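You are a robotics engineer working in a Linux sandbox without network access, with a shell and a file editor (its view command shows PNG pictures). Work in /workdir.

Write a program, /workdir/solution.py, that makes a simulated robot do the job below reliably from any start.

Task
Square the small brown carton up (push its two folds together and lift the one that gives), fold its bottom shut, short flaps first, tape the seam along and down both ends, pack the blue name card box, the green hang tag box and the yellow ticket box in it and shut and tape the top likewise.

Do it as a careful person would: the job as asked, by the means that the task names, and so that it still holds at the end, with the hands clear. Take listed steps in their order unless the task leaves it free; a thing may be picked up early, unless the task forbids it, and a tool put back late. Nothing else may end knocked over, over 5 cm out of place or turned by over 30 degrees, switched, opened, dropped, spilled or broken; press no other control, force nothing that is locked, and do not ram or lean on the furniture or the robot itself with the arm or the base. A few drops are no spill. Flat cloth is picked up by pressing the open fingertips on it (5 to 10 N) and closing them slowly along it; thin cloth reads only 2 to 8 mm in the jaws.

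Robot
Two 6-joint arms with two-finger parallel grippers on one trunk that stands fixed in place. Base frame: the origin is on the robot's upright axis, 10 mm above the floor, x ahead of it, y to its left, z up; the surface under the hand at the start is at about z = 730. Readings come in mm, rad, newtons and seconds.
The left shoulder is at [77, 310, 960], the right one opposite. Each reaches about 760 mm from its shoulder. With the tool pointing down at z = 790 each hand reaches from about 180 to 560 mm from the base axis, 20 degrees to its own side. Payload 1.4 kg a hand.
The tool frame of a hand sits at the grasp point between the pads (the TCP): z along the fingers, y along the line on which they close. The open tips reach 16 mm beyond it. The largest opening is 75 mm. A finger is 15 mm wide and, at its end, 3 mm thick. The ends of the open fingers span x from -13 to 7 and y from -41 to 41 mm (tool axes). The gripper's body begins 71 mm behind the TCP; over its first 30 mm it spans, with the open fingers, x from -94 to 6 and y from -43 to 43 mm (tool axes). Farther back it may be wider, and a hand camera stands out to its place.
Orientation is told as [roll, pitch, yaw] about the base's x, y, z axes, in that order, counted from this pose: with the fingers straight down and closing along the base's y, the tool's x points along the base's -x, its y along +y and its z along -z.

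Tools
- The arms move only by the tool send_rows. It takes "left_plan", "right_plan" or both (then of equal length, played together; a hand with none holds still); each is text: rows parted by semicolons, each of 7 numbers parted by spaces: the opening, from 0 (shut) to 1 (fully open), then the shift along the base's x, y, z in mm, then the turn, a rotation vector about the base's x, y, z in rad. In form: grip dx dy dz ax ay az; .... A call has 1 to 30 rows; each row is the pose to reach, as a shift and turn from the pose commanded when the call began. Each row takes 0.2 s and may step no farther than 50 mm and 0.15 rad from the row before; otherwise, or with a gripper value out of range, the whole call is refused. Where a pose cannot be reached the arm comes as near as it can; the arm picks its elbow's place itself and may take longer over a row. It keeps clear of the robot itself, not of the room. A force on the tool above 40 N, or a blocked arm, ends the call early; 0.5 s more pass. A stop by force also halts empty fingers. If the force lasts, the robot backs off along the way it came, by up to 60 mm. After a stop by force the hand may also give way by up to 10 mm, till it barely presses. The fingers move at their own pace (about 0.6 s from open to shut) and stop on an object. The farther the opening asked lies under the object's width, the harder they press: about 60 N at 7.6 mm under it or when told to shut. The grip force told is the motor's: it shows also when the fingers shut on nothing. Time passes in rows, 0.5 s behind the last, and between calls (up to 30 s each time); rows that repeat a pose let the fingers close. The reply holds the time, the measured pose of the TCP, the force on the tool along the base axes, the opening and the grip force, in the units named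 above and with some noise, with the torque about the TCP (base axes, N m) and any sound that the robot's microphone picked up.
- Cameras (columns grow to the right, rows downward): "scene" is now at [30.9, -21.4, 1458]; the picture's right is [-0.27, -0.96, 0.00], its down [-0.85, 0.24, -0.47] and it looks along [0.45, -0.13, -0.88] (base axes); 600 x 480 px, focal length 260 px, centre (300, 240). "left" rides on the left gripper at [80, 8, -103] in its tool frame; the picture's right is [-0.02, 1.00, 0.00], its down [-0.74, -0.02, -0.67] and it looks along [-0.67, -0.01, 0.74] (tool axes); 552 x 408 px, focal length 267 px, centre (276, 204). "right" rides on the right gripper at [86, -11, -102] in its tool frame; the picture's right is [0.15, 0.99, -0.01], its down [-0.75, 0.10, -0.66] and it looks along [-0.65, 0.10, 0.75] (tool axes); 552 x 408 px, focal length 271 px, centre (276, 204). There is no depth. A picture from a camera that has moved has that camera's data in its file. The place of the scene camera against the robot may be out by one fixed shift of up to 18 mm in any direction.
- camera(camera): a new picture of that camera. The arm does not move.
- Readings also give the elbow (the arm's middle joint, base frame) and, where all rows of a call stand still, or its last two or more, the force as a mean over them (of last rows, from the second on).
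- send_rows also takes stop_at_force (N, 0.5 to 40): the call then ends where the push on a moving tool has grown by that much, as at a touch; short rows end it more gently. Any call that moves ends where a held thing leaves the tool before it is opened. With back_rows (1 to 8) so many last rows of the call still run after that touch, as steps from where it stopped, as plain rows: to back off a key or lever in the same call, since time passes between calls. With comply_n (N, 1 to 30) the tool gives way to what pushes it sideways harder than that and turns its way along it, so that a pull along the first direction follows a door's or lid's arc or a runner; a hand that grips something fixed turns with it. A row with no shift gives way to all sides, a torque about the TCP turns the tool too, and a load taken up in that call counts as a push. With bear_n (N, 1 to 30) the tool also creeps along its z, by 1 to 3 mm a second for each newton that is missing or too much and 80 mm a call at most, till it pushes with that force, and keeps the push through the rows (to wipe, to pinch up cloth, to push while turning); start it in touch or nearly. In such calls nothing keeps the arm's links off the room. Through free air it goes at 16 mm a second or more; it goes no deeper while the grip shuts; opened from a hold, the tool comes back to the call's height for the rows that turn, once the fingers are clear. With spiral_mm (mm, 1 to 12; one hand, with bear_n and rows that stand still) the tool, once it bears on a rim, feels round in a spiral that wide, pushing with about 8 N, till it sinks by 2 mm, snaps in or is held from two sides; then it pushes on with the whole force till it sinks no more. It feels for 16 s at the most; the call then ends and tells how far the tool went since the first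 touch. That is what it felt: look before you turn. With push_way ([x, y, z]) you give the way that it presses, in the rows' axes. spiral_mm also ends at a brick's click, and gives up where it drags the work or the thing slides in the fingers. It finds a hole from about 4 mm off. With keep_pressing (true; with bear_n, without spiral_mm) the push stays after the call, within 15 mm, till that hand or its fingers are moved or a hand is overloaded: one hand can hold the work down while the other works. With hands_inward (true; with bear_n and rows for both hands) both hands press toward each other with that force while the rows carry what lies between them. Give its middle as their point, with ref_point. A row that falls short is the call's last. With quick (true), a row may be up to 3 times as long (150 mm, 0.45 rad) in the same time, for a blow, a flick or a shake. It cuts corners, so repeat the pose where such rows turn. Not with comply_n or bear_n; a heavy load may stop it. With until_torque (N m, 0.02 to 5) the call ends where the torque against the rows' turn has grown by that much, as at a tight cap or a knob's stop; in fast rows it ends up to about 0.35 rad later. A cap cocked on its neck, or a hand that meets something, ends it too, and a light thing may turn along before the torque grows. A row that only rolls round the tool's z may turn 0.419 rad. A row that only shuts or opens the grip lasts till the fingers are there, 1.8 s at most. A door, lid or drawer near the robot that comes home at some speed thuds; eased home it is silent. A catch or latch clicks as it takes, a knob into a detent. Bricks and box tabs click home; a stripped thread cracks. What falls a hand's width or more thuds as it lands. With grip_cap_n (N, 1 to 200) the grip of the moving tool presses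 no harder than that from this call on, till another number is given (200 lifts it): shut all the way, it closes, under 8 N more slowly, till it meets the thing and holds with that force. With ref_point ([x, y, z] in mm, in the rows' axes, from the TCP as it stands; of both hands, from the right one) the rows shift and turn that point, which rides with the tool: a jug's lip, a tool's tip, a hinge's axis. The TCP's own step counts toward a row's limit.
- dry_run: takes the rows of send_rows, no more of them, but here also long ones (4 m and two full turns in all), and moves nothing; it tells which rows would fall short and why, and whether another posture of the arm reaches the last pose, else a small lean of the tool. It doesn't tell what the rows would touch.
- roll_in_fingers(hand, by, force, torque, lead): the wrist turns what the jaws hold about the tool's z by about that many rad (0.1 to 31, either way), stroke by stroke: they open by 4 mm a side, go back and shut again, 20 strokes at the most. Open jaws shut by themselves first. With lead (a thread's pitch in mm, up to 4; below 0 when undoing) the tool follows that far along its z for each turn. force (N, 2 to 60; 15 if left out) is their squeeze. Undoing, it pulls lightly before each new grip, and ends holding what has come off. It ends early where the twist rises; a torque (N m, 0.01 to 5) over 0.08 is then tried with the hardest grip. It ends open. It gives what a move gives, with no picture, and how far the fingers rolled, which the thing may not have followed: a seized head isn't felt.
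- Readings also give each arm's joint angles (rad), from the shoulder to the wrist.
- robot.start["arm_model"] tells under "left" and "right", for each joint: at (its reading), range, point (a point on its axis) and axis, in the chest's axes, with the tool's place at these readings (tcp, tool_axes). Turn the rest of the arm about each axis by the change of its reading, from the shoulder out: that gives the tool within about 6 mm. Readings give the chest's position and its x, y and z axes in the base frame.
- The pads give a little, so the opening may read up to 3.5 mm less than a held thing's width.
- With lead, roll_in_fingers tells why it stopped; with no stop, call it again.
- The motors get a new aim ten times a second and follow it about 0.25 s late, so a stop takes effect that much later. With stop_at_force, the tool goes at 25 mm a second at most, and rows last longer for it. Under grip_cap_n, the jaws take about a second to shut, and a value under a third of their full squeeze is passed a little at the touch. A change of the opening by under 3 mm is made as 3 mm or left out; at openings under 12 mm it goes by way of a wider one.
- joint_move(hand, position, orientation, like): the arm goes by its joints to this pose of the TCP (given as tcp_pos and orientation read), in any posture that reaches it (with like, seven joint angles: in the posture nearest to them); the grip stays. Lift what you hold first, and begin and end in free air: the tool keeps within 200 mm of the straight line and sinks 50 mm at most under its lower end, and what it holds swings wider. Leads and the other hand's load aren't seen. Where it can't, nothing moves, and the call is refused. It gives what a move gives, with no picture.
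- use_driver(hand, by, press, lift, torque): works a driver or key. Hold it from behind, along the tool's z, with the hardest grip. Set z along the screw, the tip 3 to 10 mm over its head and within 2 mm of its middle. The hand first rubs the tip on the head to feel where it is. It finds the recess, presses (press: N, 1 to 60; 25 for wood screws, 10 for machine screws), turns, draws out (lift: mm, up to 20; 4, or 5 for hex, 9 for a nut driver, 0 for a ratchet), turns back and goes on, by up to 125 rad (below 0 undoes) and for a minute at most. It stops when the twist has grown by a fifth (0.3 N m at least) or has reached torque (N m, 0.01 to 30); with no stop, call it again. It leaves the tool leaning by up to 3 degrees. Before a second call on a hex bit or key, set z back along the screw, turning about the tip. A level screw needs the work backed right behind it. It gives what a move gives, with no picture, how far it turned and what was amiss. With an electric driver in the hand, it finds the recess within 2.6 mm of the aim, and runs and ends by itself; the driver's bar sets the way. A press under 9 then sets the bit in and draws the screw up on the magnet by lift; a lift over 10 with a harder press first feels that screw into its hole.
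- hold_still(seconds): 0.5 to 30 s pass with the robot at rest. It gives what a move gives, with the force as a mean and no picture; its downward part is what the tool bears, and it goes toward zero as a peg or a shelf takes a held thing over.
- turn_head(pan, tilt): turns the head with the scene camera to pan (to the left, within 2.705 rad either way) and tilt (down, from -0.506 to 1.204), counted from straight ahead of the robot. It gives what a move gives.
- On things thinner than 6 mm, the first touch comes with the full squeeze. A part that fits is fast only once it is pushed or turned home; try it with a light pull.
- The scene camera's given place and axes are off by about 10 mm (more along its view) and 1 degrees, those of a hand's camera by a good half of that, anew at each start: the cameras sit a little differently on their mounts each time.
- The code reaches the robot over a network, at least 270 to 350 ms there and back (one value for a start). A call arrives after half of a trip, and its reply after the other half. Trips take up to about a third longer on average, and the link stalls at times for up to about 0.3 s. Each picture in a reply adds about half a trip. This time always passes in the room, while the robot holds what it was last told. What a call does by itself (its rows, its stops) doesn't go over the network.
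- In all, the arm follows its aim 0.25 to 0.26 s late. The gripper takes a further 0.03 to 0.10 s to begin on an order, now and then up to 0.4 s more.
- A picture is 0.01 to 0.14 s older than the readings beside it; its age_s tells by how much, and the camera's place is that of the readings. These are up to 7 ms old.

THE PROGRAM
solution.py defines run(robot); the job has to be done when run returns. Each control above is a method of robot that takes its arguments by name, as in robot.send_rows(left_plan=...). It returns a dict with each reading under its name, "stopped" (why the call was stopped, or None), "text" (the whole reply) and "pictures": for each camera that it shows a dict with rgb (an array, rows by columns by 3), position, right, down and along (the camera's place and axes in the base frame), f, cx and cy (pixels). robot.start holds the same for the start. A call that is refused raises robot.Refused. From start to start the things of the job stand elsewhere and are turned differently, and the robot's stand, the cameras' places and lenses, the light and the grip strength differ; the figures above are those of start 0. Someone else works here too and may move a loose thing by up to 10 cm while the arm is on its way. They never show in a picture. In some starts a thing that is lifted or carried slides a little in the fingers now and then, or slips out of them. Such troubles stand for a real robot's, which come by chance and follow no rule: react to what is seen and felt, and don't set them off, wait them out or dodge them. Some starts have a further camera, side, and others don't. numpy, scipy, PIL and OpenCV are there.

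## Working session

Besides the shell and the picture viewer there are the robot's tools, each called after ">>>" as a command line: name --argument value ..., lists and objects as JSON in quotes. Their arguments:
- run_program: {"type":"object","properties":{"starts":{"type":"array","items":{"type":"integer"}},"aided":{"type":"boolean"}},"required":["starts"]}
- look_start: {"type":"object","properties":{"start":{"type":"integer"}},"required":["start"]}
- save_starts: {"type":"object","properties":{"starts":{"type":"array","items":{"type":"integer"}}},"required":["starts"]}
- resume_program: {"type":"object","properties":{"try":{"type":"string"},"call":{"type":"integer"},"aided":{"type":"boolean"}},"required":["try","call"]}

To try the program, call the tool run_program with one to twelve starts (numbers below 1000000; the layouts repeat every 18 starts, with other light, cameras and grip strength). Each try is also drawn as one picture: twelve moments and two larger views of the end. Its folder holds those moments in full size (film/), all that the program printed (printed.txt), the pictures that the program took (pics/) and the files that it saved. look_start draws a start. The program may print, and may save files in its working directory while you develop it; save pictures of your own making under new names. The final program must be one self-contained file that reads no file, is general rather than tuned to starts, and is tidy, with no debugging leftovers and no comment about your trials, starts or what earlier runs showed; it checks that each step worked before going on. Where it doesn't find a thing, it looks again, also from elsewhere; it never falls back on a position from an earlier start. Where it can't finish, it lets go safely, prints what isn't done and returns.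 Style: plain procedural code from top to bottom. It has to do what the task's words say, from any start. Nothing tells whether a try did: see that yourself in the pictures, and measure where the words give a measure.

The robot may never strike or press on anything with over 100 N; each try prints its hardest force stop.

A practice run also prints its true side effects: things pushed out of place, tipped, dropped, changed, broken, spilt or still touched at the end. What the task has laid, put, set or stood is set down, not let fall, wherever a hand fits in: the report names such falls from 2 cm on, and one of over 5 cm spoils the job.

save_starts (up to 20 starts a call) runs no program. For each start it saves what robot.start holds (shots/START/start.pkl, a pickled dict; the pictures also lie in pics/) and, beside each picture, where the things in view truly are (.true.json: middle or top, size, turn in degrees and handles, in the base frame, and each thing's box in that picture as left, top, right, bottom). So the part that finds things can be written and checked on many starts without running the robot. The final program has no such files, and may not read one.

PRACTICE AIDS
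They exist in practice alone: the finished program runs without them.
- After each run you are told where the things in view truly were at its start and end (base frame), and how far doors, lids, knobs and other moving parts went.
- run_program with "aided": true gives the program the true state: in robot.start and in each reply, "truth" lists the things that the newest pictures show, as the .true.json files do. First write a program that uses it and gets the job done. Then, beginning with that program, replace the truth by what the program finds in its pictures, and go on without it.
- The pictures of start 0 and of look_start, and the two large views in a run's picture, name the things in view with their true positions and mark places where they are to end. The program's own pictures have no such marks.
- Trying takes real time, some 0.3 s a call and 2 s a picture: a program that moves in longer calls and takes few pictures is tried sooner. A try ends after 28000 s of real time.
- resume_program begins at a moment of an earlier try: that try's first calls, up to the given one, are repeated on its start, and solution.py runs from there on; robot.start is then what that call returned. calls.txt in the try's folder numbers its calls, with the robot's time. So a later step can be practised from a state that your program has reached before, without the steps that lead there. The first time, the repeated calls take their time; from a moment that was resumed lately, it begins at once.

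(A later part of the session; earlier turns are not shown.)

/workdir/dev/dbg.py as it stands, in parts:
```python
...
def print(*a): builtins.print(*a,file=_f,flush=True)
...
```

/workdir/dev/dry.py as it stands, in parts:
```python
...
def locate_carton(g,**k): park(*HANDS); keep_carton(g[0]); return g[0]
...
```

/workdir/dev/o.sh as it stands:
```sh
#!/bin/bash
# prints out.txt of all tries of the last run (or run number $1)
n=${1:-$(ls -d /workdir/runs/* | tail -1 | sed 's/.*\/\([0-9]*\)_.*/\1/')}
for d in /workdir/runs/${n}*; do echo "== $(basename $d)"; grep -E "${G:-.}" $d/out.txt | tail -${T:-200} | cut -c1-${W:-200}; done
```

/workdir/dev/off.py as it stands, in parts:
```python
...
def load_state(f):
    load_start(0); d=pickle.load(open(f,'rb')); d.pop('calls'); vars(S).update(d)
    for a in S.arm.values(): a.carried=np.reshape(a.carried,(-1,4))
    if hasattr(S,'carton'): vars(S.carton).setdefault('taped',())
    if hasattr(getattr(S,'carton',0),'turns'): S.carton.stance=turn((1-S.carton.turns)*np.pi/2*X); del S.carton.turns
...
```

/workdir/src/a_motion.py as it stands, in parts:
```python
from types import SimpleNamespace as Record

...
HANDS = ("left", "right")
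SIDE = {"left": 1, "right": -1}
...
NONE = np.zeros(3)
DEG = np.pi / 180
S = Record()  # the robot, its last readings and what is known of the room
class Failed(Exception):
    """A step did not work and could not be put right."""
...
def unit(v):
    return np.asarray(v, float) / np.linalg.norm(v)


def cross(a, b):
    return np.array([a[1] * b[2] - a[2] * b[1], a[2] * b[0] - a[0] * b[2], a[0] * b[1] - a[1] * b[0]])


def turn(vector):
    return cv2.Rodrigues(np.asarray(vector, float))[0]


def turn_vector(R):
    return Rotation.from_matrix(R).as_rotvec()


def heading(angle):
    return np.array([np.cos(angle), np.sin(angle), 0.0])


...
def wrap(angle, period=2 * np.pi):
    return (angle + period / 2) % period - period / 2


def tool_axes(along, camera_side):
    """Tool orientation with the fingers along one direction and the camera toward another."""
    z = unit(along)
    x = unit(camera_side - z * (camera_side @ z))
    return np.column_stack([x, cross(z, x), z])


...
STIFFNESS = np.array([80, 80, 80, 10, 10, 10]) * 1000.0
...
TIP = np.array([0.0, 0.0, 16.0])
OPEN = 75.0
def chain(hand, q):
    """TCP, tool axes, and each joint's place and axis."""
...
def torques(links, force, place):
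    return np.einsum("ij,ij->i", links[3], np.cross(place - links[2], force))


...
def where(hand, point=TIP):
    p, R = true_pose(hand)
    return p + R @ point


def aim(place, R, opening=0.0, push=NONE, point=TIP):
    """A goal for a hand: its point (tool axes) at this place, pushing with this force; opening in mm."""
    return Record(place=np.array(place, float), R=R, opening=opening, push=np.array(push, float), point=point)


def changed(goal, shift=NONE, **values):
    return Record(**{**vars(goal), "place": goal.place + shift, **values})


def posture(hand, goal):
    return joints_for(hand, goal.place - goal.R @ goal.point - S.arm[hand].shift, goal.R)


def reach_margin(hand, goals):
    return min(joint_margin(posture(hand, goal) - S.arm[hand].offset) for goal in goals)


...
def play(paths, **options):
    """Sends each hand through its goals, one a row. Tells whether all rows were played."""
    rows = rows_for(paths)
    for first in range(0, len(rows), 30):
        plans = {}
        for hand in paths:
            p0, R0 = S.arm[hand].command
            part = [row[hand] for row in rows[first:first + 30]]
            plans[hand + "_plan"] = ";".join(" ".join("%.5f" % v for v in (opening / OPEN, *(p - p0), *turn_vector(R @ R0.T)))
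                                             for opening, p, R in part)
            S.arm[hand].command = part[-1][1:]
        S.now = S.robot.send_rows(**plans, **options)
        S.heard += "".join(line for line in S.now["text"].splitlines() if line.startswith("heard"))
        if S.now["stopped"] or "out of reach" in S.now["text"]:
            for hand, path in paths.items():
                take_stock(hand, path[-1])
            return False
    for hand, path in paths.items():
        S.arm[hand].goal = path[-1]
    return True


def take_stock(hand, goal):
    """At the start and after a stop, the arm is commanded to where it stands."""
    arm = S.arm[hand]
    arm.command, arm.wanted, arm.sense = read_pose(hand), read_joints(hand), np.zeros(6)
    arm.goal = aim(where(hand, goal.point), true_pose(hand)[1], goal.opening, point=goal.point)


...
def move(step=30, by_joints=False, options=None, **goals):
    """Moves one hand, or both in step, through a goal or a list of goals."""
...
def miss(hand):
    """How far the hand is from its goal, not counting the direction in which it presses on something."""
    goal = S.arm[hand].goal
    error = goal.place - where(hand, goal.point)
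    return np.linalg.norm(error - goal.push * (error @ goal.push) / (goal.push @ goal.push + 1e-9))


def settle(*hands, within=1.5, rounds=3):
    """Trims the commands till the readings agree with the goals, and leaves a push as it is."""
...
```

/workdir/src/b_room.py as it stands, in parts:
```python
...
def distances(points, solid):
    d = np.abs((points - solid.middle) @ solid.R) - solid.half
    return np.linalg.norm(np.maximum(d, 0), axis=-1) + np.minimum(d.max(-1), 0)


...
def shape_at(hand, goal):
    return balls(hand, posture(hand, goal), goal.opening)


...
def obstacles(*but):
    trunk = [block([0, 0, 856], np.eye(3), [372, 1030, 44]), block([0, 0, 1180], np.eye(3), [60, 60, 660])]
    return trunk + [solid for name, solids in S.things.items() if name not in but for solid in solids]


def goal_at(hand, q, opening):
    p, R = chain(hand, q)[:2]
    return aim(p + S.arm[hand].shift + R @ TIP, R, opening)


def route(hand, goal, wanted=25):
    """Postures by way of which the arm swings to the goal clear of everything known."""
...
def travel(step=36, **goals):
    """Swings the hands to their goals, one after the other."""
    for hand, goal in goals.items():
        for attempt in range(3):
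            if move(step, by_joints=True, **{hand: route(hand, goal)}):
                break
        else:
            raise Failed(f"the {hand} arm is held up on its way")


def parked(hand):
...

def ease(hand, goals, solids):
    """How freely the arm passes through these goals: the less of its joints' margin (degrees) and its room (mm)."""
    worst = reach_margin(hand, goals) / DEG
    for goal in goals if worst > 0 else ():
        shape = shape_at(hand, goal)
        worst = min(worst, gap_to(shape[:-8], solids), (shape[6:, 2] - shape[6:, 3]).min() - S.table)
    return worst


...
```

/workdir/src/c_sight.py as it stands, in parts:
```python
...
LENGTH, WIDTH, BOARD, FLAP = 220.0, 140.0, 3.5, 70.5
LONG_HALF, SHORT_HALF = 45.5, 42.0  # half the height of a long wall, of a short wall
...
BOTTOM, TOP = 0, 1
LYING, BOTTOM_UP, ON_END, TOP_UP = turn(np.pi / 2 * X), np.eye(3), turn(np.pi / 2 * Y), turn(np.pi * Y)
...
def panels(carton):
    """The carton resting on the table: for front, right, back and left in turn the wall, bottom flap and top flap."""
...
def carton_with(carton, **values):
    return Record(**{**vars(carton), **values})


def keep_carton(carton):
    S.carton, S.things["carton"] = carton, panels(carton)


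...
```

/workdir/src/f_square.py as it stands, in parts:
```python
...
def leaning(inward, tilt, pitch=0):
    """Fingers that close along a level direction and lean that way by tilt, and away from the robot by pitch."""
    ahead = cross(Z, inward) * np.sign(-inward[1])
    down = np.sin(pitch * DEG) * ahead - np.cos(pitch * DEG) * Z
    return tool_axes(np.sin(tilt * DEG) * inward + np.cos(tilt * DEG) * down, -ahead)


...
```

View /workdir/dev/m1.png

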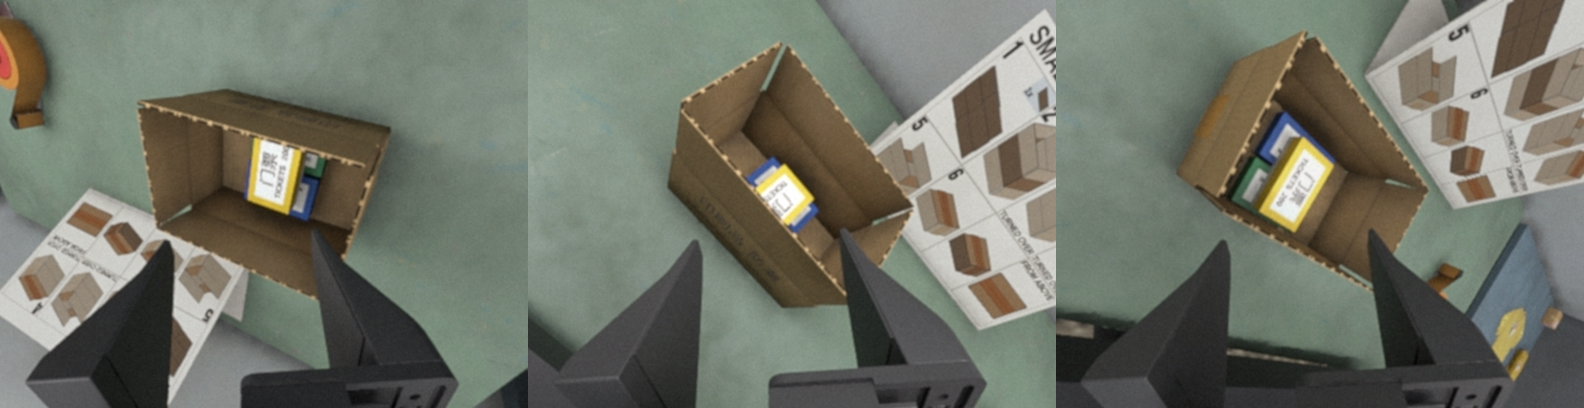

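```bash
cd /workdir && cat dev/s12.py dev/dry.py dev/off.py
```

```text
exec(open('dev/off.py').read())
from multiprocessing import Pool
def terms(v):
    place,yaw=np.r_[v[:2],0],v[2]; E={}
    def low(k,x): E[k]=min(E.get(k,99),x)
    S.held=gun_in_hand(TAPING_GRIP); S.arm['right'].carried=np.c_[S.held.roller+(GUN_BALLS[:,:3]-ROLLER)@S.held.axes.T,GUN_BALLS[:,3]]
    for h in (165,98):
        SH=[]; S.seam=Record(top=place+(S.table+h)*Z,way=-heading(yaw))
        for g in [on_track(-END-52,gap=8),on_track(-END-30),on_track(-END,gap=8),on_track(TOP_END),on_track(END+30,gap=8),on_track(END+57),on_track(END+57,steeper=16)]:
            q=posture('right',g); sh=laden('right',q,22); SH.append(sh); m=np.minimum(q-LOW,HIGH-q)
            low('j%d'%m.argmin(),m.min()/DEG); low('reach',32*(q[2]-.24)*abs(q[2]-.24))
            low('trunk',(gap_to(sh[:-8],obstacles(*S.things))-10)/2); low('leaf',gap_to(sh,S.things['leaflet'])/2); low('self',(gap_between(sh[:-16],sh[-8:])-5)/2)
        u=heading(yaw)
        for n,g,o in (('fork',aim(S.seam.top-35*u,tool_axes(u-1.2*Z,-u),38),SH[:3]),('steady',aim(S.seam.top+25*u,chain('left',[-0.5,0,np.pi/2,*v[3:]])[1],20),SH[3:])):
            q=posture('left',g); q=q+torques(chain('left',q),-19*Z,g.place)/STIFFNESS
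            low(n,(gap_between(balls('left',q,20),np.vstack(o))-25)/2); low(n+'R',reach_margin('left',[g,changed(g,40*Z)])/DEG); low(n+'R',joint_margin(q)/DEG+3)
        low('slant',50-np.arccos(-g.R[2,2])/DEG)
        for hd in HANDS:
            w=-SIDE[hd]*cross(Z,u); low('crease'+hd[0],reach_margin(hd,[aim(S.seam.top-a*w+b*Z,tool_axes(np.cos(sl*DEG)*w-np.sin(sl*DEG)*Z,-Z)) for a,b,sl in ((100,50,25),(20,0,42))])/DEG)
    P=rim(floor_area(place,yaw,-114,114,-74,74)); low('edge',(inland(P).min()+inland(rim(floor_area(place,yaw,-60,60,-20,20))).min()-54+20)/4); low('cleaf',gap_to(np.c_[P,0*P[:,0]],S.things['leaflet'])/2)
    return E
def job(i):
    T=load_start(i); S.table=T['red tape gun']['foot_top_z'][0] if 'red tape gun' in T else 740
    try: find_table(look('scene'))
    except Failed as e: return i,str(e)
    def f(v): E=np.array(list(terms(v).values())); return -np.log(np.exp(-np.maximum(E,-150)/3).sum())*3
    v=best_by_trial(f,[350,-150,-40*DEG,0.8,-.7,-2],[540,140,15*DEG,2,.5,2],250); E=terms(v)
    L=S.things['leaflet'][0]
    return i,v[:2].round(),round(v[2]/DEG),v[3:],{k:round(x) for k,x in E.items() if x<min(E.values())+7},'edge',MAP[np.argmax(S.inland[:,300]>0),0,0],'leaf corner',(L.middle+L.R@[-10,210,-145])[:2].round()
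with Pool() as P:
    for r in P.map(job,[0,1,2,6,7,8,9,10,11,12,13,14,15,16,17]): print(*r)
"""usage: dry.py eN state.pkl : plays the experiment on an ideal kinematic robot, reporting limits and small gaps"""
import sys
exec(open('/workdir/dev/off.py').read())
VERB=[0]; CALLS=[0]; ROWS=[0]; TRACE=[]
def readings():
    now=dict(S.now,stopped=None,text='heard: rip, snap')
    for h in HANDS:
        p,R=chain(h,S.arm[h].wanted)[:2]
        now[h+'_width']=(55 if h=='left' else 22) if len(S.arm[h].carried) else 3; now[h+'_tcp_pos']=p; now[h+'_orientation']=Rotation.from_matrix(R@TOOL_DOWN).as_euler('xyz')
    return now
class Dry:
    truth=None
    def send_rows(s,**k): CALLS[0]+=1; ROWS[0]+=max(k.get(h+'_plan','').count(';')+1 for h in HANDS); return readings()
    def turn_head(s,**k): return readings()
    def hold_still(s,**k): return readings()
def caller():
    f=sys._getframe(2); o=[]
    while f and len(o)<2:
        if f.f_code.co_name not in('move','play','<module>'): o.append('%s:%d'%(f.f_code.co_name,f.f_lineno))
        f=f.f_back
    return ' '.join(o)
def full_shape(h,g):
    s=shape_at(h,g); c=S.arm[h].carried
    if len(c): s=np.vstack([np.c_[g.place-g.R@g.point+c[:,:3]@g.R.T,c[:,3]],s])
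    return s
_play=play
def play(paths,**o):
    w={}
    def low(k,v): w[k]=min(w.get(k,1e9),v)
    for gs in zip(*paths.values()):
        G={h:S.arm[h].goal for h in HANDS}|dict(zip(paths,gs)); sh={h:full_shape(h,G[h]) for h in HANDS}; TRACE.append((CALLS[0],sh,dict(S.things)))
        low('arms',gap_between(sh['left'],sh['right'])-15)
        for h in paths:
            q=posture(h,G[h])-S.arm[h].offset; m=np.minimum(q-LOW,HIGH-q)/DEG; low(h[0]+' j%d'%m.argmin(),m.min()-5)
            s=shape_at(h,G[h]); low(h[0]+' trunk',gap_to(sh[h][:-8],obstacles(*S.things))-25); low(h[0]+' self',gap_between(sh[h][:-16],s[-8:])-5)
            low(h[0]+' table',(s[6:,2]-s[6:,3]).min()-S.table)
            for n,t in S.things.items(): low(h[0]+' '+n,gap_to(s[8:-8] if n!='leaflet' else sh[h][:-8],t))
    bad={k:round(v) for k,v in w.items() if v<0}
    if bad: print('   !',CALLS[0],caller(),bad)
    return _play(paths,**o)
def angles(*a): pass
def rep(*a): pass
def pic(*a): pass
def felt(h): return NONE
def truth(n): return None
def save(tag): print('SAVE',tag,'calls',CALLS[0],'rows',ROWS[0])
def look(n): return None
def inspect_carton(h): return []
def note_gun(v): return True
def note_box(v,n): return True
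def locate_carton(g,**k): park(*HANDS); keep_carton(g[0]); return g[0]
def sketch(items,out='/workdir/dev/m1.png'):
    """items: entries of TRACE; top, front and side views"""
    ims=[]
    for _,sh,things in items:
        row=[]
        for A,o in ((np.array([-Y,-X,Z]),(220,290)),(np.array([-Y,-Z,-X]),(220,470)),(np.array([X,-Z,-Y]),(60,470))):
            im=np.full((300,460 if o[0]>100 else 360,3),255,np.uint8); P=lambda p:np.round(p@A[:2].T/3+o).astype(np.int32); L=[]
            for n,t in list(things.items())+[('trunk',obstacles(*S.things))]:
                for s in t: L.append((s.middle@A[2]-(2000 if n=='trunk' else 0),'p',cv2.convexHull(P(corners(s))),{'carton':(200,150,90),'gun':(230,60,60),'trunk':(225,225,225)}.get(n,(170,200,170))))
            for h in HANDS:
                for k,b in enumerate(sh[h]): L.append((b[:3]@A[2],'b',b,(255,120,0) if k<len(sh[h])-41 else (120,120,255) if h=='left' else (110,110,110)))
            for _,k,d,c in sorted(L,key=lambda l:l[0]):
                if k=='p': cv2.fillConvexPoly(im,d,c); cv2.polylines(im,[d],True,(0,0,0))
                else: cv2.circle(im,tuple(P(d[:3])),max(1,int(d[3]/3)),c,-1); cv2.circle(im,tuple(P(d[:3])),max(1,int(d[3]/3)),(0,0,0),1)
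            row.append(im)
        ims.append(np.hstack(row))
    tile(ims,1,out)
if __name__=='__main__' and len(sys.argv)>2:
    load_state(sys.argv[2]); S.robot=Dry(); exec(compile(open('/workdir/dev/%s.py'%sys.argv[1]).read(),sys.argv[1],'exec')); main(S.robot); print('calls',CALLS[0],'rows',ROWS[0])
    if len(sys.argv)>3: sketch([[t for t in TRACE if t[0]<=int(c)][-1] for c in sys.argv[3:]])
"""offline helper: loads src parts into one namespace"""
import glob,pickle,json,sys
for f in sorted(glob.glob('/workdir/src/[a-y]_*.py')): exec(compile(open(f).read(),f,'exec'))
np.set_printoptions(precision=2,suppress=True,linewidth=200)
class Fake:
    def __init__(s,st): s.start=st
    def camera(s,camera): return s.start
def load_start(i):
    st=pickle.load(open(f'/workdir/shots/{i}/start.pkl','rb')); wake(Fake(st)); learn_cameras(); S.table=740; S.things={}
    T={}
    for f in glob.glob(f'/workdir/shots/{i}/pics/*.true.json'):
        for t in json.load(open(f))['things']: T[t['name']]=t
    return T
def tile(ims,cols,out='/workdir/dev/m1.png',scale=1):
    ims=[cv2.resize(np.clip(i,0,255).astype(np.uint8),None,fx=scale,fy=scale,interpolation=cv2.INTER_AREA if scale<1 else cv2.INTER_CUBIC) for i in ims]
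    ims=[i if i.ndim==3 else np.dstack([i]*3) for i in ims]
    h=max(i.shape[0] for i in ims); w=max(i.shape[1] for i in ims); M=np.zeros((h*((len(ims)+cols-1)//cols),w*cols,3),np.uint8)
    for k,i in enumerate(ims): M[k//cols*h:k//cols*h+i.shape[0],k%cols*w:k%cols*w+i.shape[1]]=i
    cv2.imwrite(out,M[...,::-1])
def draw(im,v,solids,col=(255,0,0),k=1):
    for s in solids:
        cv2.polylines(im,[cv2.convexHull(np.round(((project(v,corners(s))+0.5)*k-0.5)*16).astype(np.int32))],True,col,1,cv2.LINE_AA,4)
def load_views(d):
    load_start(0); V,T,S.camera=pickle.load(open(d+'/views.pkl','rb'))
    for _,v in V: v.rgb=v.rgb.astype(np.float32)
    return V,T
def load_state(f):
    load_start(0); d=pickle.load(open(f,'rb')); d.pop('calls'); vars(S).update(d)
    for a in S.arm.values(): a.carried=np.reshape(a.carried,(-1,4))
    if hasattr(S,'carton'): vars(S.carton).setdefault('taped',())
    if hasattr(getattr(S,'carton',0),'turns'): S.carton.stance=turn((1-S.carton.turns)*np.pi/2*X); del S.carton.turns
def load_pic(f,name='scene',joints=None):
    j=json.load(open(f[:-4]+'.json')); j['rgb']=cv2.imread(f)[...,::-1]; return j
def view_of(f,name='scene'):
    p=load_pic(f); S.robot=Fake({'pictures':{name:p}}); v=look(name); v.arms=[np.zeros((1,4))]; return v
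def hand_view(f):
    name='left' if 'left' in f else 'right'; p=load_pic(f); c=S.camera[name]; R=picture_axes(p)@c.axes.T; t=np.array(p['position'])-R@c.place
    v=view_of(f,name); v.joints=joints_for(name,t,R); return located(v)
def rectified(v,o,a,b,ra,rb,k=3):
    A,B=np.meshgrid(np.arange(*ra,1/k),np.arange(*rb,1/k)); im=np.clip(sample(v.rgb,project(v,o+A[...,None]*a+B[...,None]*b)),0,255).astype(np.uint8).copy()
    for x in range(int(np.ceil(ra[0]/10))*10,ra[1],10):
        u=int((x-ra[0])*k); cv2.line(im,(u,0),(u,8),(255,255,255))
        if x%20==0: cv2.putText(im,str(x),(u-10,20),0,0.35,(255,255,255))
    return im
```

```bash
cd /workdir && cat dev/t.sh; dev/t.sh 057 2>/dev/null | head -70; python3 - <<'E'
import json
t=json.load(open('/workdir/shots/0/pics/'+sorted(__import__('os').listdir('/workdir/shots/0/pics'))[-1]))
T=t['things'] if isinstance(t,dict) else t
for x in T: print({k:v for k,v in x.items() if k!='box'} if x is T[0] or 'flap' not in x['name'] else x['name'])
E
```

```text
#!/bin/bash
W=400 /workdir/dev/o.sh $1 | sed 's/ L \[.*//;s/R\[[^]]*\] y[-0-9]* t[0-9]*//;s/[a-z]*f=90 *//g;s/lw=[0-9]* *//;s/NOTE [0-9]* None//' | tr '\n' '~' | sed 's/~  *roller/ roller/g' | tr '~' '\n'
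== 057_start22
## 199 -129 F0 [-134.   -6.] 510.6  S[412 -24 853] y-6 t90 sh=87 roller [-136.   -1.   -3.] F [-0.9 -0.2  4.2]
## 200 -181 F0 [-136.  -61.] 513.9  S[412 -24 853] y-6 t90 sh=87 roller [-135.    1.  -62.] F [-0.8  0.2  5.6]
## 202 -181 F0 [-131.  -61.] 516.0  S[412 -24 853] y-6 t90 sh=87 roller [-132.    1.  -59.] F [-0.8 -1.   3.2]
## 204 -181 F2 [-126.  -61.] 518.2  S[412 -24 853] y-6 t90 sh=87 roller [-122.    2.  -59.] F [ 0.8 -2.   1.9]
## 205 -181 F6 [-122.  -61.] 519.6  S[412 -24 853] y-6 t90 sh=87 roller [-118.    2.  -61.] F [ 5.1 -2.6  1.9]
## 208 -181 F8 [-118.  -61.] 522.9  S[412 -24 853] y-6 t90 sh=87 roller [-115.    3.  -61.] F [ 6.2 -3.7  3.4]
## 209 -177 F8 [-118.  -57.] 523.9  S[412 -24 853] y-6 t90 sh=87 roller [-115.    2.  -56.] F [ 6.3 -3.3  3.5]
 ['heard: rip']
## 211 -173 F8 [-118.  -53.] 526.0  S[412 -24 853] y-6 t90 sh=87 roller [-116.   -1.  -52.] F [ 6.2 -3.4  2.5]
 ['heard: rip']
## 212 -163 F6 [-118.  -43.] 527.5  S[412 -24 853] y-6 t90 sh=87 roller [-116.    1.  -44.] F [ 5.3 -3.   4. ]
## 215 -156 F6 [-118.  -36.] 530.9  S[412 -24 853] y-6 t90 sh=87 roller [-117.   -0.  -37.] F [ 5.7 -2.2  4.5]
## 216 -153 F6 [-118.  -33.] 531.9  S[412 -24 853] y-6 t90 sh=87 roller [-118.    0.  -30.] F [ 5.  -3.1  3.5]
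## 217 -150 F6 [-118.  -30.] 533.0  S[412 -24 853] y-6 t90 sh=87 roller [-119.    0.  -29.] F [ 5.  -3.4  2.4]
 ['heard: rip']
## 218 -147 F6 [-118.  -27.] 534.0  S[412 -24 853] y-6 t90 sh=87 roller [-120.    1.  -26.] F [ 5.2 -3.   3.2]
## 222 -88 F0 [-81.   8.] 542.1  S[412 -24 853] y-6 t90 sh=87 roller [-82.  -0.  11.] F [-0.6 -0.2  4.2]
## 225 -88 F2 [-81.   3.] 545.5  S[412 -24 853] y-6 t90 sh=87 roller [-83.  -1.   4.] F [-0.   0.6  2.2]
 ['heard: rip']
## 228 -88 F6 [-81.   4.] 548.7  S[412 -24 853] y-6 t90 sh=87 roller [-80.   2.   3.] F [0.4 0.6 0.7]
 ['heard: rip']
## 231 -62 F6 [-55.   2.] 552.6  S[412 -24 853] y-6 t90 sh=87 roller [-60.   0.   3.] F [ 1.4 -0.  -1.1]
 ['heard: rip']
## 234 -41 F6 [-34.   2.] 556.6  S[412 -24 853] y-6 t90 sh=87 roller [-37.   2.   3.] F [ 0.3 -2.9 -5.1]
SAVED top call 234
 ['heard: rip']
## 239 -10 F6 [-3.  2.] 569.8  S[412 -23 853] y-6 t90 sh=87 roller [ 1. -1.  3.] F [1.3 2.  0.8]
 ['heard: rip, rip']
## 240 20 F6 [27.  2.] 572.4  S[412 -23 853] y-6 t90 sh=87 roller [29.  0.  3.] F [ 1.   0.8 -1. ]
 ['heard: rip, rip']
## 241 50 F6 [57.  2.] 575.0  S[412 -23 853] y-6 t90 sh=87 roller [57.  0.  3.] F [2.9 3.  1.8]
 ['heard: rip']
## 242 75 F6 [82.  2.] 577.3  S[412 -23 853] y-6 t90 sh=87 roller [83. -0.  4.] F [3.1 2.8 1.2]
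## 246 held 587.0  S[412 -24 853] y-6 t90 sh=87 roller [83. -1.  4.] F [3.  2.7 1.1]
SAVED steady call 246
## 247 81 F6 [88.  2.] 588.7  S[412 -24 853] y-6 t90 sh=87 roller [87. -1.  4.] F [3.7 3.3 1.5]
 ['heard: rip']
## 248 88 F6 [95.  2.] 590.0  S[412 -24 853] y-6 t90 sh=87 roller [93. -0.  5.] F [4.8 4.3 2.4]
## 252 161 F0 [138. -42.] 599.0  S[412 -24 853] y-6 t90 sh=87 roller [140.  -1. -42.] F [-1.2 -1.2  2.1]
 ['heard: rip']
## 255 161 F2 [133. -42.] 602.5  S[412 -24 853] y-6 t90 sh=87 roller [122.   6. -36.] F [2.8 3.  6.6]
## 258 161 F6 [122. -42.] 606.4  S[412 -24 853] y-6 t90 sh=87 roller [118.  -2. -34.] F [-8.2 -2.7 -0.2]
 ['heard: rip']
## 261 174 F6 [117. -55.] 609.9  S[412 -24 853] y-6 t90 sh=87 roller [118.  -2. -51.] F [-5.8  1.3  2.7]
## 264 186 F6 [117. -67.] 613.2  S[412 -24 853] y-6 t90 sh=87 roller [119.   1. -69.] F [-6.2  0.5  2.5]
SAVED down call 264
 ['heard: snap']
## 265 cut 6 615.2  S[412 -24 853] y-6 t90 sh=87 roller [120.   1. -68.] F [-5.8 -0.1  2.4]
## 270 end 628.5  S[412 -25 853] y-6 t90 sh=87
SAVED taped call 270
## 277 located 655.1 S[412 -25 853] y-6 t90 sh=87
SEE [428.  44.] yaw -6.5 shear 83.1 [[90, 88, 90, 88], [0, 0, 0, 0]] share 0.59
SAVED put call 277
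## 283 tip 675.9 S[412 -25 853] y-6 t90 sh=87
## 288 tip 683.4 S[414 -28 854] y-5 t90 sh=87
## 290 tip 689.3 S[417 -37 907] y-6 t91 sh=87
## 293 tip 700.3 S[434 -66 854] y159 t87 sh=87
 ['heard: thud']
## 295 tip 706.4 S[431 -72 784] y180 t90 sh=87
## 298 located 720.5 S[431 -72 784] y180 t90
SEE [434.  -1.] yaw -1.3 shear 83.1 [[90, 88, 90, 88], [0, 0, 0, 0]] share 0.51
SAVED end call 298
   easiest left [3] of 4 -62
 ['left hand out of reach, approached as far as the arm can: row 2 (row 2: joint 4 at its end (1 is at the shoulder); short by 17.0 mm and 0.105 rad)', 'the left forearm leant on something, up to 5 N']
LIMIT 304 left [ 1.36  0.73 -0.05 -1.91  0.52 -0.2 ]
 ['left hand out of reach, approached as far as the arm can: row 9 (row 9: joint 4 at its end (1 is at the shoulder); short by 31.0 mm and 0.07 rad)', 'the left forearm leant on something, up to 5 N']
LIMIT 305 left [ 1.36  0.73 -0.05 -1.91  0.52 -0.2 ]
 ["left hand out of reach, approached as far as the arm can: row 6 (row 6: the arm can't take that pose from this posture; short by 9.0 mm and 0.017 rad)"]
LIMIT 306 left [ 1.36  0.73 -0.05 -2.    0.52 -0.2 ]
{'name': 'blue name card box', 'centre': [371.0, 41.0, 749.0], 'size': [97.0, 57.0, 37.0], 'yaw': -133.0, 'tilt': 0, 'foot_top_z': [730.0, 767.0]}
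{'name': 'small brown carton inside', 'top': [364.0, -168.0, 804.0], 'size': [208.0, 128.0], 'yaw': -114.0}
{'name': 'green hang tag box', 'centre': [456.0, 264.0, 749.0], 'size': [97.0, 57.0, 37.0], 'yaw': -3.0, 'tilt': 0, 'foot_top_z': [730.0, 767.0]}
{'name': 'yellow ticket box', 'centre': [503.0, 59.0, 749.0], 'size': [97.0, 57.0, 37.0], 'yaw': 29.0, 'tilt': 0, 'foot_top_z': [730.0, 767.0]}
small brown carton left bottom flap
small brown carton front bottom flap
{'name': 'small brown carton left wall', 'centre': [416.0, -147.0, 738.0], 'moves': 'turns', 'axis': [-0.92, 0.4, 0.0], 'pivot': [388.0, -211.0, 739.0], 'now': 2.0, 'shut_open': [90.0, 0.0]}
small brown carton back bottom flap
small brown carton left top flap
{'name': 'small brown carton back wall', 'centre': [345.0, -312.0, 741.0], 'moves': 'turns', 'axis': [-0.92, 0.4, 0.0], 'pivot': [301.0, -413.0, 739.0], 'now': 178.0, 'shut_open': [90.0, 0.0]}
small brown carton front top flap
small brown carton back top flap
{'name': 'leaflet', 'centre': [718.0, -192.0, 863.0], 'size': [420.0, 193.0, 265.0], 'yaw': -102.0, 'tilt': 0, 'foot_top_z': [730.0, 995.0]}
```

```bash
cd /workdir && python3 - <<'E'
import re
def sub(f,a,b,n=1):
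    s=open(f).read(); assert s.count(a)>=1,(f,a); open(f,'w').write(s.replace(a,b) if n==0 else s.replace(a,b,n))
sub('src/a_motion.py','''        if S.now["stopped"] or "out of reach" in S.now["text"]:
            for hand, path in paths.items():
                take_stock(hand, path[-1])
            return False
''','''        stopped = S.now["stopped"]
        if stopped or "out of reach" in S.now["text"]:
            for hand, path in paths.items():
                if not stopped:
                    relax(hand)
                take_stock(hand, path[-1])
            return False
''')
sub('src/a_motion.py','''def take_stock(hand, goal):
    """At the start and after a stop, the arm is commanded to where it stands."""
''','''def relax(hand):
    """Commands the arm to where it stands, when its commanded pose is no longer known."""
    with suppress(S.robot.Refused):
        S.now = S.robot.joint_move(hand=hand, position=list(S.now[hand + "_tcp_pos"]),
                                   orientation=list(S.now[hand + "_orientation"]), like=list(S.now[hand + "_joint angles"]))


def take_stock(hand, goal):
    """Notes that the arm is commanded to where it stands, as at the start and after a stop."""
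''')
sub('src/a_motion.py','from types import','from contextlib import suppress\nfrom types import')
sub('src/b_room.py','''            if move(step, by_joints=True, **{hand: route(hand, goal)}):
                break
''','''            if move(step, by_joints=True, **{hand: route(hand, goal)}):
                if miss(hand) < 22:
                    break
                relax(hand)
                take_stock(hand, goal)
''')
sub('src/b_room.py','''

def ease(hand''','''
def ease(hand''')
E
cat > src/h_fold.py <<'E'

# ---------------------------------------------------------------- folding the flaps

CREASE = 380.0  # N mm that fold a long flap
HOLDING_FORCE = 19


def upper_end():
    return BOTTOM if S.carton.stance[2, 2] > 0 else TOP


def on_flap(k, angle, radius):
    """The place on an upper flap's outer face at this distance from its hinge, and the way that shuts it."""
    wall = panels(S.carton)[3 * k]
    inward, c, s = wall.R[:, 1], np.cos(angle * DEG), np.sin(angle * DEG)
    hinge, way = wall.middle + wall.half[2] * Z + BOARD / 2 * inward, c * inward - s * Z
    return hinge + radius * (c * Z + s * inward) - BOARD * way, way


def set_flaps(ks, angle):
    keep_carton(with_flaps(S.carton, upper_end(), ks, angle))


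def pad_on_flap(k, angle, radius, R, opening, face):
    """The fingers astride an upper flap, one pad bending it from its outer (1) or inner (-1) face."""
    place, way = on_flap(k, angle, radius)
    finger = -face * np.sign(R[:, 1] @ on_flap(k, 0, 0)[1])
    force = min(1, abs(angle) / 15) * CREASE * (WIDTH / LENGTH if k % 2 else 1) / radius
    return aim(place + BOARD * (face < 0) * way, R, opening, face * force * way, TIP + finger * opening / 2 * Y)


def come_astride(paths):
    ready = {hand: changed(path[0], -8 * unit(path[1].push)) for hand, path in paths.items()}
    travel(**{hand: changed(ready[hand], 45 * Z) for hand in HANDS})
    settle(*HANDS, within=3)
    move(10, **ready)


def push_through(paths, most=12):
    """Takes the hands through their goals in step; a hand that lags pushes harder. Tells whether they got through."""
    extra = dict.fromkeys(paths, 0.0)
    for stage in zip(*paths.values()):
        stage = dict(zip(paths, stage))
        for attempt in range(5):
            move(6, **{hand: changed(goal, push=goal.push + extra[hand] * unit(goal.push)) for hand, goal in stage.items()})
            lags = {hand: (goal.place - where(hand, goal.point)) @ unit(goal.push) for hand, goal in stage.items()}
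            for hand, goal in stage.items():
                force = np.linalg.norm(goal.push)
                extra[hand] = np.clip(extra[hand] + 0.13 * lags[hand], -force, most - force)
            if max(lags.values()) < 5:
                break
        if max(lags.values()) > 14:
            return False
    return True


def back_off(*hands, up=60):
    """The hands stop pushing and rise from where they are."""
    here = {hand: changed(S.arm[hand].goal, place=where(hand, S.arm[hand].goal.point), push=NONE) for hand in hands}
    move(12, **{hand: [goal, changed(goal, up * Z)] for hand, goal in here.items()})


def spread_long_flaps():
    """A long flap that leans inward stands in the short ones' way. Both hands bend the long flaps a little outward."""
    leftward = heading(wrap(S.carton.yaw - np.pi / 2, np.pi) + np.pi / 2)
    paths = {hand: [pad_on_flap(k, angle, 52, tool_axes(-Z - 0.7 * SIDE[hand] * leftward, SIDE[hand] * leftward), 40, -1)
                    for angle in (0, -10, -18, -25)] for hand, k in zip(HANDS, (facing(X), facing(-X)))}
    come_astride({hand: [changed(path[0], -12 * unit(path[1].push)), path[1]] for hand, path in paths.items()})
    push_through({hand: path[1:] for hand, path in paths.items()})
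    move(10, **{hand: [path[0], changed(path[0], 50 * Z)] for hand, path in paths.items()})


def push_short_flaps():
    """Both hands fold the short flaps at once, and far past level, as the card springs back."""
    keep_carton(carton_with(S.carton, shear=np.pi / 2))
    u, ks = heading(wrap(S.carton.yaw + np.pi / 2, np.pi) - np.pi / 2), [facing(Y), facing(-Y)]

    def pushing(hand, k, angle):
        radius, tilt = np.interp(angle, [90, 165], [50, 46]), np.interp(angle, [110, 165], [18, 6])
        return pad_on_flap(k, angle, radius, leaning(SIDE[hand] * u, tilt, 20), np.interp(angle, [90, 120], [28, 12]), 1)

    paths = {hand: [pushing(hand, k, angle) for angle in range(0, 166, 15)] for hand, k in zip(HANDS, ks)}
    come_astride(paths)
    if not push_through({hand: path[1:-1] for hand, path in paths.items()}):
        back_off(*HANDS, up=110)
        return False
    move(6, **{hand: path[-1] for hand, path in paths.items()})
    move(10, **{hand: [changed(goal, push=NONE) for goal in paths[hand][:5:-1]]
                + [changed(paths[hand][6], 85 * Z - SIDE[hand] * 50 * u, push=NONE)] for hand in HANDS})
    set_flaps(ks, 88)
    return True


def fold_short_flaps():
    for attempt in range(3):
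        bring_carton(S.folding, S.carton.stance)
        folded = push_short_flaps()
        locate_carton([S.carton], shear=0.04)
        if folded:
            return
        spread_long_flaps()
        locate_carton([S.carton], shear=0.04)
    raise Failed("the short flaps do not fold")


def crease_long_flaps():
    """Both hands fold the long flaps shut at once. They spring back about halfway."""
    bring_carton(S.taping, S.carton.stance)
    ks = [facing(Y), facing(-Y)]

    def pushing(k, angle):
        radius = np.interp(angle, [0, 90], [54, 50])
        place, way = on_flap(k, angle, radius)
        inward, slope = on_flap(k, 0, 0)[1], np.interp(angle, [0, 90], [25, 42]) * DEG
        return aim(place, tool_axes(np.cos(slope) * inward - np.sin(slope) * Z, -Z), 60,
                   min(1, angle / 20) * CREASE / radius * way, TIP + np.interp(angle, [20, 45], [-6, 4]) * X)

    paths = {hand: [pushing(k, angle) for angle in (0, 15, 28, 41, 54, 66, 78, 90)] for hand, k in zip(HANDS, ks)}
    travel(**{hand: changed(paths[hand][0], -35 * on_flap(k, 0, 0)[1]) for hand, k in zip(HANDS, ks)})
    settle(*HANDS, within=3)
    move(6, **{hand: paths[hand][0] for hand in HANDS})
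    if not push_through({hand: path[1:] for hand, path in paths.items()}):
        raise Failed("the long flaps do not fold")
    move(10, **{hand: [changed(pushing(k, angle), push=NONE) for angle in (90, 66, 41, 20)] for hand, k in zip(HANDS, ks)})
    set_flaps(ks, 51)
    locate_carton([S.carton], flaps=0.1 * (S.carton.flaps == 51 * DEG))


def fork(middle, yaw, opening, force):
    """The left fingertips on either side of the seam, the hand leaning back from the far end."""
    return aim(middle - 35 * heading(yaw), tool_axes(heading(yaw) - 1.2 * Z, -heading(yaw)), opening, -force * Z)


def hold_long_flaps():
    """The left fingers, one on each long flap, press both shut and stay there."""
    k, yaw = facing(Y), wrap(S.carton.yaw, np.pi)
    across, path = heading(yaw + np.pi / 2), []
    for angle in (45, 55, 65, 75, 83, 90):
        place = on_flap(k, angle, 51)[0]
        aside = (place - S.carton.place) @ across
        path.append(fork(place - aside * across, yaw, min(OPEN, 2 * aside), np.interp(angle, [45, 65, 90], [0.1, 11, 16])))
    travel(left=changed(path[0], 45 * Z, push=NONE))
    settle("left", within=2)
    if not push_through({"left": path}, most=22):
        raise Failed("the long flaps do not shut")
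    move(left=changed(path[-1], place=where("left"), push=-HOLDING_FORCE * Z))
    set_flaps([k, facing(-Y)], 90)
E
cat > src/g_turn.py <<'E'

# ---------------------------------------------------------------- standing the carton up and turning it over

FLAP_GRIP = 25


def facing(direction):
    """The number of the carton's wall that faces this way."""
    return int(np.argmin([wall.R[:, 1] @ direction for wall in panels(S.carton)[::3]]))


def with_flaps(carton, end, ks, angle):
    flaps = carton.flaps.copy()
    flaps[end, ks] = angle * DEG
    return carton_with(carton, flaps=flaps)


def stands_at(spot, within=1.0):
    return (np.linalg.norm(S.carton.place - spot.place) < 22 * within
            and abs(wrap(S.carton.yaw - spot.yaw, np.pi)) < 7 * DEG * within)


def pinch(flap, inward, slant):
    """A hand holding a flap by its faces, the fingers slanting along it."""
    out, inward = flap.R[:, 2], inward * flap.R[:, 0]
    return aim(flap.middle + 14 * out - 15 * inward + 4 * Z,
               tool_axes(np.sin(slant * DEG) * inward - np.cos(slant * DEG) * out, -inward), point=NONE)


def ways_to_carry(spot, stance, tips):
    """Each way to stand the carton at the spot by one flap: the hand, the carton's stages and the hand's goals."""
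    carton, end = S.carton, BOTTOM if stance[2, 2] > 0 else TOP
    tipping = turn_vector(stance @ carton.stance.T)
    least = wrap(spot.yaw - carton.yaw - np.pi / 4, np.pi) + np.pi / 4
    hands = HANDS[::-1] if np.allclose(carton.stance, LYING) else HANDS
    far_first = sorted((0, 2), key=lambda k: panels(carton)[3 * k].R[:, 1] @ [1, 0.5, 0])
    for swing, hand, k in product((least, least - np.pi), hands, [facing(Z)] if tips else far_first):
        stages = [with_flaps(carton_with(carton, place=carton.place + part * (spot.place - carton.place),
                                         yaw=carton.yaw + part * swing, stance=turn(part * tipping) @ carton.stance),
                             end, k, tips * np.interp(part, [0, 0.4, 1], [-24, 0, 6])) for part in np.linspace(0, 1, 9)]
        flaps = [panels(stage)[3 * k + 1 + end] for stage in stages]
        inward = np.sign(flaps[0].R[:, 0] @ [0.5, -SIDE[hand], 0])
        for way, slant in product((inward, -inward), (35, 45, 25, 55)):
            path = [pinch(flap, way, slant) for flap in flaps]
            before = changed(path[0], -55 * path[0].R[:, 2] - 14 * tips * Z, opening=50 + 25 * tips)
            yield hand, stages, [before, *path]


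def carry_carton(spot, stance):
    """Takes the carton by a flap and stands it at the spot with that flap up."""
    carton, solids = S.carton, obstacles("carton")
    tips = not np.allclose(carton.stance, stance)
    hand, stages, (before, *path) = max(ways_to_carry(spot, stance, tips),
                                        key=lambda way: min(12, ease(way[0], way[2], solids)))
    travel(**{hand: before})
    settle(hand, within=3)
    move(10, **{hand: changed(path[0], -14 * tips * Z, opening=before.opening)})
    move(options=dict(grip_cap_n=FLAP_GRIP),
         **{hand: [changed(path[0], -down * tips * Z) for down in (12, 9, 6, 3, 0, 0, 0)]})
    carried = (move(20 if tips else 12, **{hand: [changed(goal, (25 if tips else 6) * Z) for goal in path[1:]]})
               and move(8, **{hand: changed(path[-1], -4 * Z)}))
    loose = changed(S.arm[hand].goal, opening=50)
    move(15, **{hand: [loose] * 3 + [changed(loose, 60 * (Z if carried else -loose.R[:, 2]))]})
    guesses = [carton_with(carton, place=stage.place, yaw=stage.yaw, stance=landed)
               for stage in (stages[-1:] if carried else stages[::-4]) for landed in (stance, carton.stance)[:1 + tips]]
    keep_carton(guesses[0])
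    locate_carton([*guesses, carton], shear=0.15 if np.allclose(carton.stance, LYING) else 0.04)


def tip_on_end():
    """The hands take the carton by its long walls and stand it on its far end. Three points of touch keep it from swinging."""
    carton = carton_with(S.carton, yaw=wrap(S.carton.yaw, np.pi))
    end = carton_with(carton, yaw=0.0, stance=ON_END)

    def holding(hand, first, part, up, gap, force):
        ahead, angle = heading((1 - part) * carton.yaw), (first + 90 * part) * DEG
        pivot = carton.place + (S.table + FLAP + LONG_HALF + up) * Z
        inward, toe = SIDE[hand] * cross(ahead, Z), np.cos(angle) * ahead - np.sin(angle) * Z
        return aim(pivot - (WIDTH / 2 + BOARD + gap) * inward, tool_axes(inward + 0.33 * toe, toe),
                   50 * (hand == "right"), force * (inward + 0.06 * Z))

    first = max(range(25, 51, 5), key=lambda first: min(
        reach_margin(hand, [holding(hand, first, part, 0, gap, 0) for part in (0, 1) for gap in (0, 30)]) for hand in HANDS))

    def go(step, *stages):
        move(step, **{hand: [holding(hand, first, *stage) for stage in stages] for hand in HANDS})

    travel(**{hand: holding(hand, first, 0, 20, 30, 0) for hand in HANDS})
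    go(10, (0, 0, 14, 0))
    settle(*HANDS, within=3)
    go(4, (0, 0, 0, 0), (0, 0, 0, 9))
    go(10, (0, 15, 0, 9), (0.15, 35, 0, 9), (0.3, 52, 0, 9))
    go(10, (0.5, 54, 0, 9), (0.7, 46, 0, 9), (0.85, 32, 0, 9), (1, 15, 0, 9))
    go(5, (1, -6, 0, 9), (1, -6, 0, 0), (1, 0, 30, 0))
    keep_carton(end)
    locate_carton([end, carton, carton_with(end, stance=TOP_UP)], shear=0.03)


def bring_carton(spot, stance):
    """Gets the carton, however it stands now, to stand at the spot with the wanted end up."""
    for attempt in range(8):
        if np.allclose(S.carton.stance, stance) and stands_at(spot, 1 + attempt / 8):
            return
        if S.carton.stance[2, 2] * stance[2, 2] > -0.5:
            carry_carton(spot, stance)
        elif np.allclose(stance, BOTTOM_UP):
            break
        elif stands_at(S.taping, 2):
            tip_on_end()
        else:
            raise Failed("the carton stands where it cannot be turned over")
    raise Failed("the carton does not come to stand as it should")
E
python3 - <<'E'
import re
def sub(f,a,b,n=1):
    s=open(f).read(); assert s.count(a)>=1,(f,a); open(f,'w').write(s.replace(a,b) if n==0 else s.replace(a,b,n))
sub('/workdir/src/a_motion.py','from types import','from itertools import product\nfrom types import')
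for f in ('e_boxes','i_tape','j_pack'):
    p='/workdir/src/%s.py'%f; s=open(p).read(); s=re.sub(r'; (rep|print|save|angles)\(.*','',s); open(p,'w').write(s)
E
grep -n "rep(\|print(\|save(\|angles(" src/*.py
```

```text
(no output)
```

```bash
cd /workdir && cat > dev/t13.py <<'E'
exec(open('dev/off.py').read())
load_state('runs/064_start22/state_gun.pkl')
def strained(hand, goal):
    q = posture(hand, goal)
    return goal_at(hand, q + torques(chain(hand, q), goal.push, goal.place) / STIFFNESS, goal.opening)
tr=obstacles(*S.things); print(S.arm['left'].shift,S.arm['left'].offset/DEG,S.table)
for h in (88,98,165):
  for F in (0,16,19,22):
    for sl in (1.2,1.5):
      u=heading(-5.6*DEG); g=aim(np.array([427,58,S.table+h])-35*u,tool_axes(u-sl*Z,-u),38,-F*Z); s=strained('left',g); sh=shape_at('left',s)
      d=distances(sh[:-8,:3],tr[0])-sh[:-8,3]; print(h,F,sl,'gap %.0f ball %d'%(d.min(),d.argmin()),sh[d.argmin()],posture('left',s)/DEG//1)
E
python3 dev/t13.py
```

```text
[20.19 -2.09 -1.56] [ 0.61 -0.07 -0.07  3.81 -0.13 -0.73] 740.4971372009642
88 0 1.2 gap 50 ball 19 [254.19  85.22 867.41  18.  ] [-45.  14. 127.   5.  23. -33.]
88 0 1.5 gap 55 ball 19 [259.11  84.74 882.07  18.  ] [-43.  16. 121.  14.  19. -33.]
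88 16 1.2 gap -2 ball 19 [201.85 127.45 851.94  18.  ] [-45.  18. 131.  16.  18. -33.]
88 16 1.5 gap 9 ball 19 [213.03 119.87 867.31  18.  ] [-43.  20. 125.  23.  15. -33.]
88 19 1.2 gap -12 ball 19 [192.35 135.09 851.61  18.  ] [-45.  19. 131.  18.  17. -33.]
88 19 1.5 gap 1 ball 19 [204.69 126.21 866.6   18.  ] [-43.  21. 125.  25.  14. -33.]
88 22 1.2 gap -21 ball 19 [183.05 142.55 852.06  18.  ] [-45.  20. 132.  20.  16. -33.]
88 22 1.5 gap -7 ball 19 [196.51 132.41 866.51  18.  ] [-43.  22. 126.  26.  13. -33.]
98 0 1.2 gap 50 ball 19 [254.19  85.22 877.41  18.  ] [-45.  12. 126.   7.  23. -33.]
98 0 1.5 gap 56 ball 19 [259.11  84.74 892.07  18.  ] [-43.  15. 120.  16.  19. -33.]
98 16 1.2 gap -2 ball 19 [202.43 126.87 861.31  18.  ] [-45.  17. 130.  18.  18. -33.]
98 16 1.5 gap 10 ball 19 [213.68 119.26 876.76  18.  ] [-43.  19. 124.  25.  15. -33.]
98 19 1.2 gap -11 ball 19 [193.03 134.41 860.87  18.  ] [-45.  18. 130.  20.  17. -33.]
98 19 1.5 gap 1 ball 19 [205.46 125.49 875.95  18.  ] [-43.  20. 124.  27.  14. -33.]
98 22 1.2 gap -20 ball 19 [183.83 141.77 861.21  18.  ] [-45.  18. 131.  22.  16. -33.]
98 22 1.5 gap -7 ball 19 [197.39 131.59 875.76  18.  ] [-43.  21. 125.  29.  13. -33.]
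165 0 1.2 gap 77 ball 19 [254.19  85.22 944.41  18.  ] [-45.   5. 117.  23.  23. -33.]
165 0 1.5 gap 91 ball 19 [259.11  84.74 959.07  18.  ] [-43.   9. 111.  31.  19. -33.]
165 16 1.2 gap 33 ball 19 [207.38 121.94 924.62  18.  ] [-45.  10. 121.  34.  18. -33.]
165 16 1.5 gap 53 ball 19 [219.03 114.29 940.61  18.  ] [-43.  13. 115.  41.  15. -33.]
165 19 1.2 gap 29 ball 19 [198.87 128.6  923.46  18.  ] [-45.  10. 122.  36.  17. -33.]
165 19 1.5 gap 48 ball 19 [211.77 119.63 939.16  18.  ] [-43.  14. 115.  42.  14. -33.]
165 22 1.2 gap 27 ball 19 [190.54 135.1  923.07  18.  ] [-45.  11. 123.  38.  16. -33.]
165 22 1.5 gap 45 ball 19 [204.65 124.84 938.31  18.  ] [-43.  15. 116.  44.  13. -33.]
```

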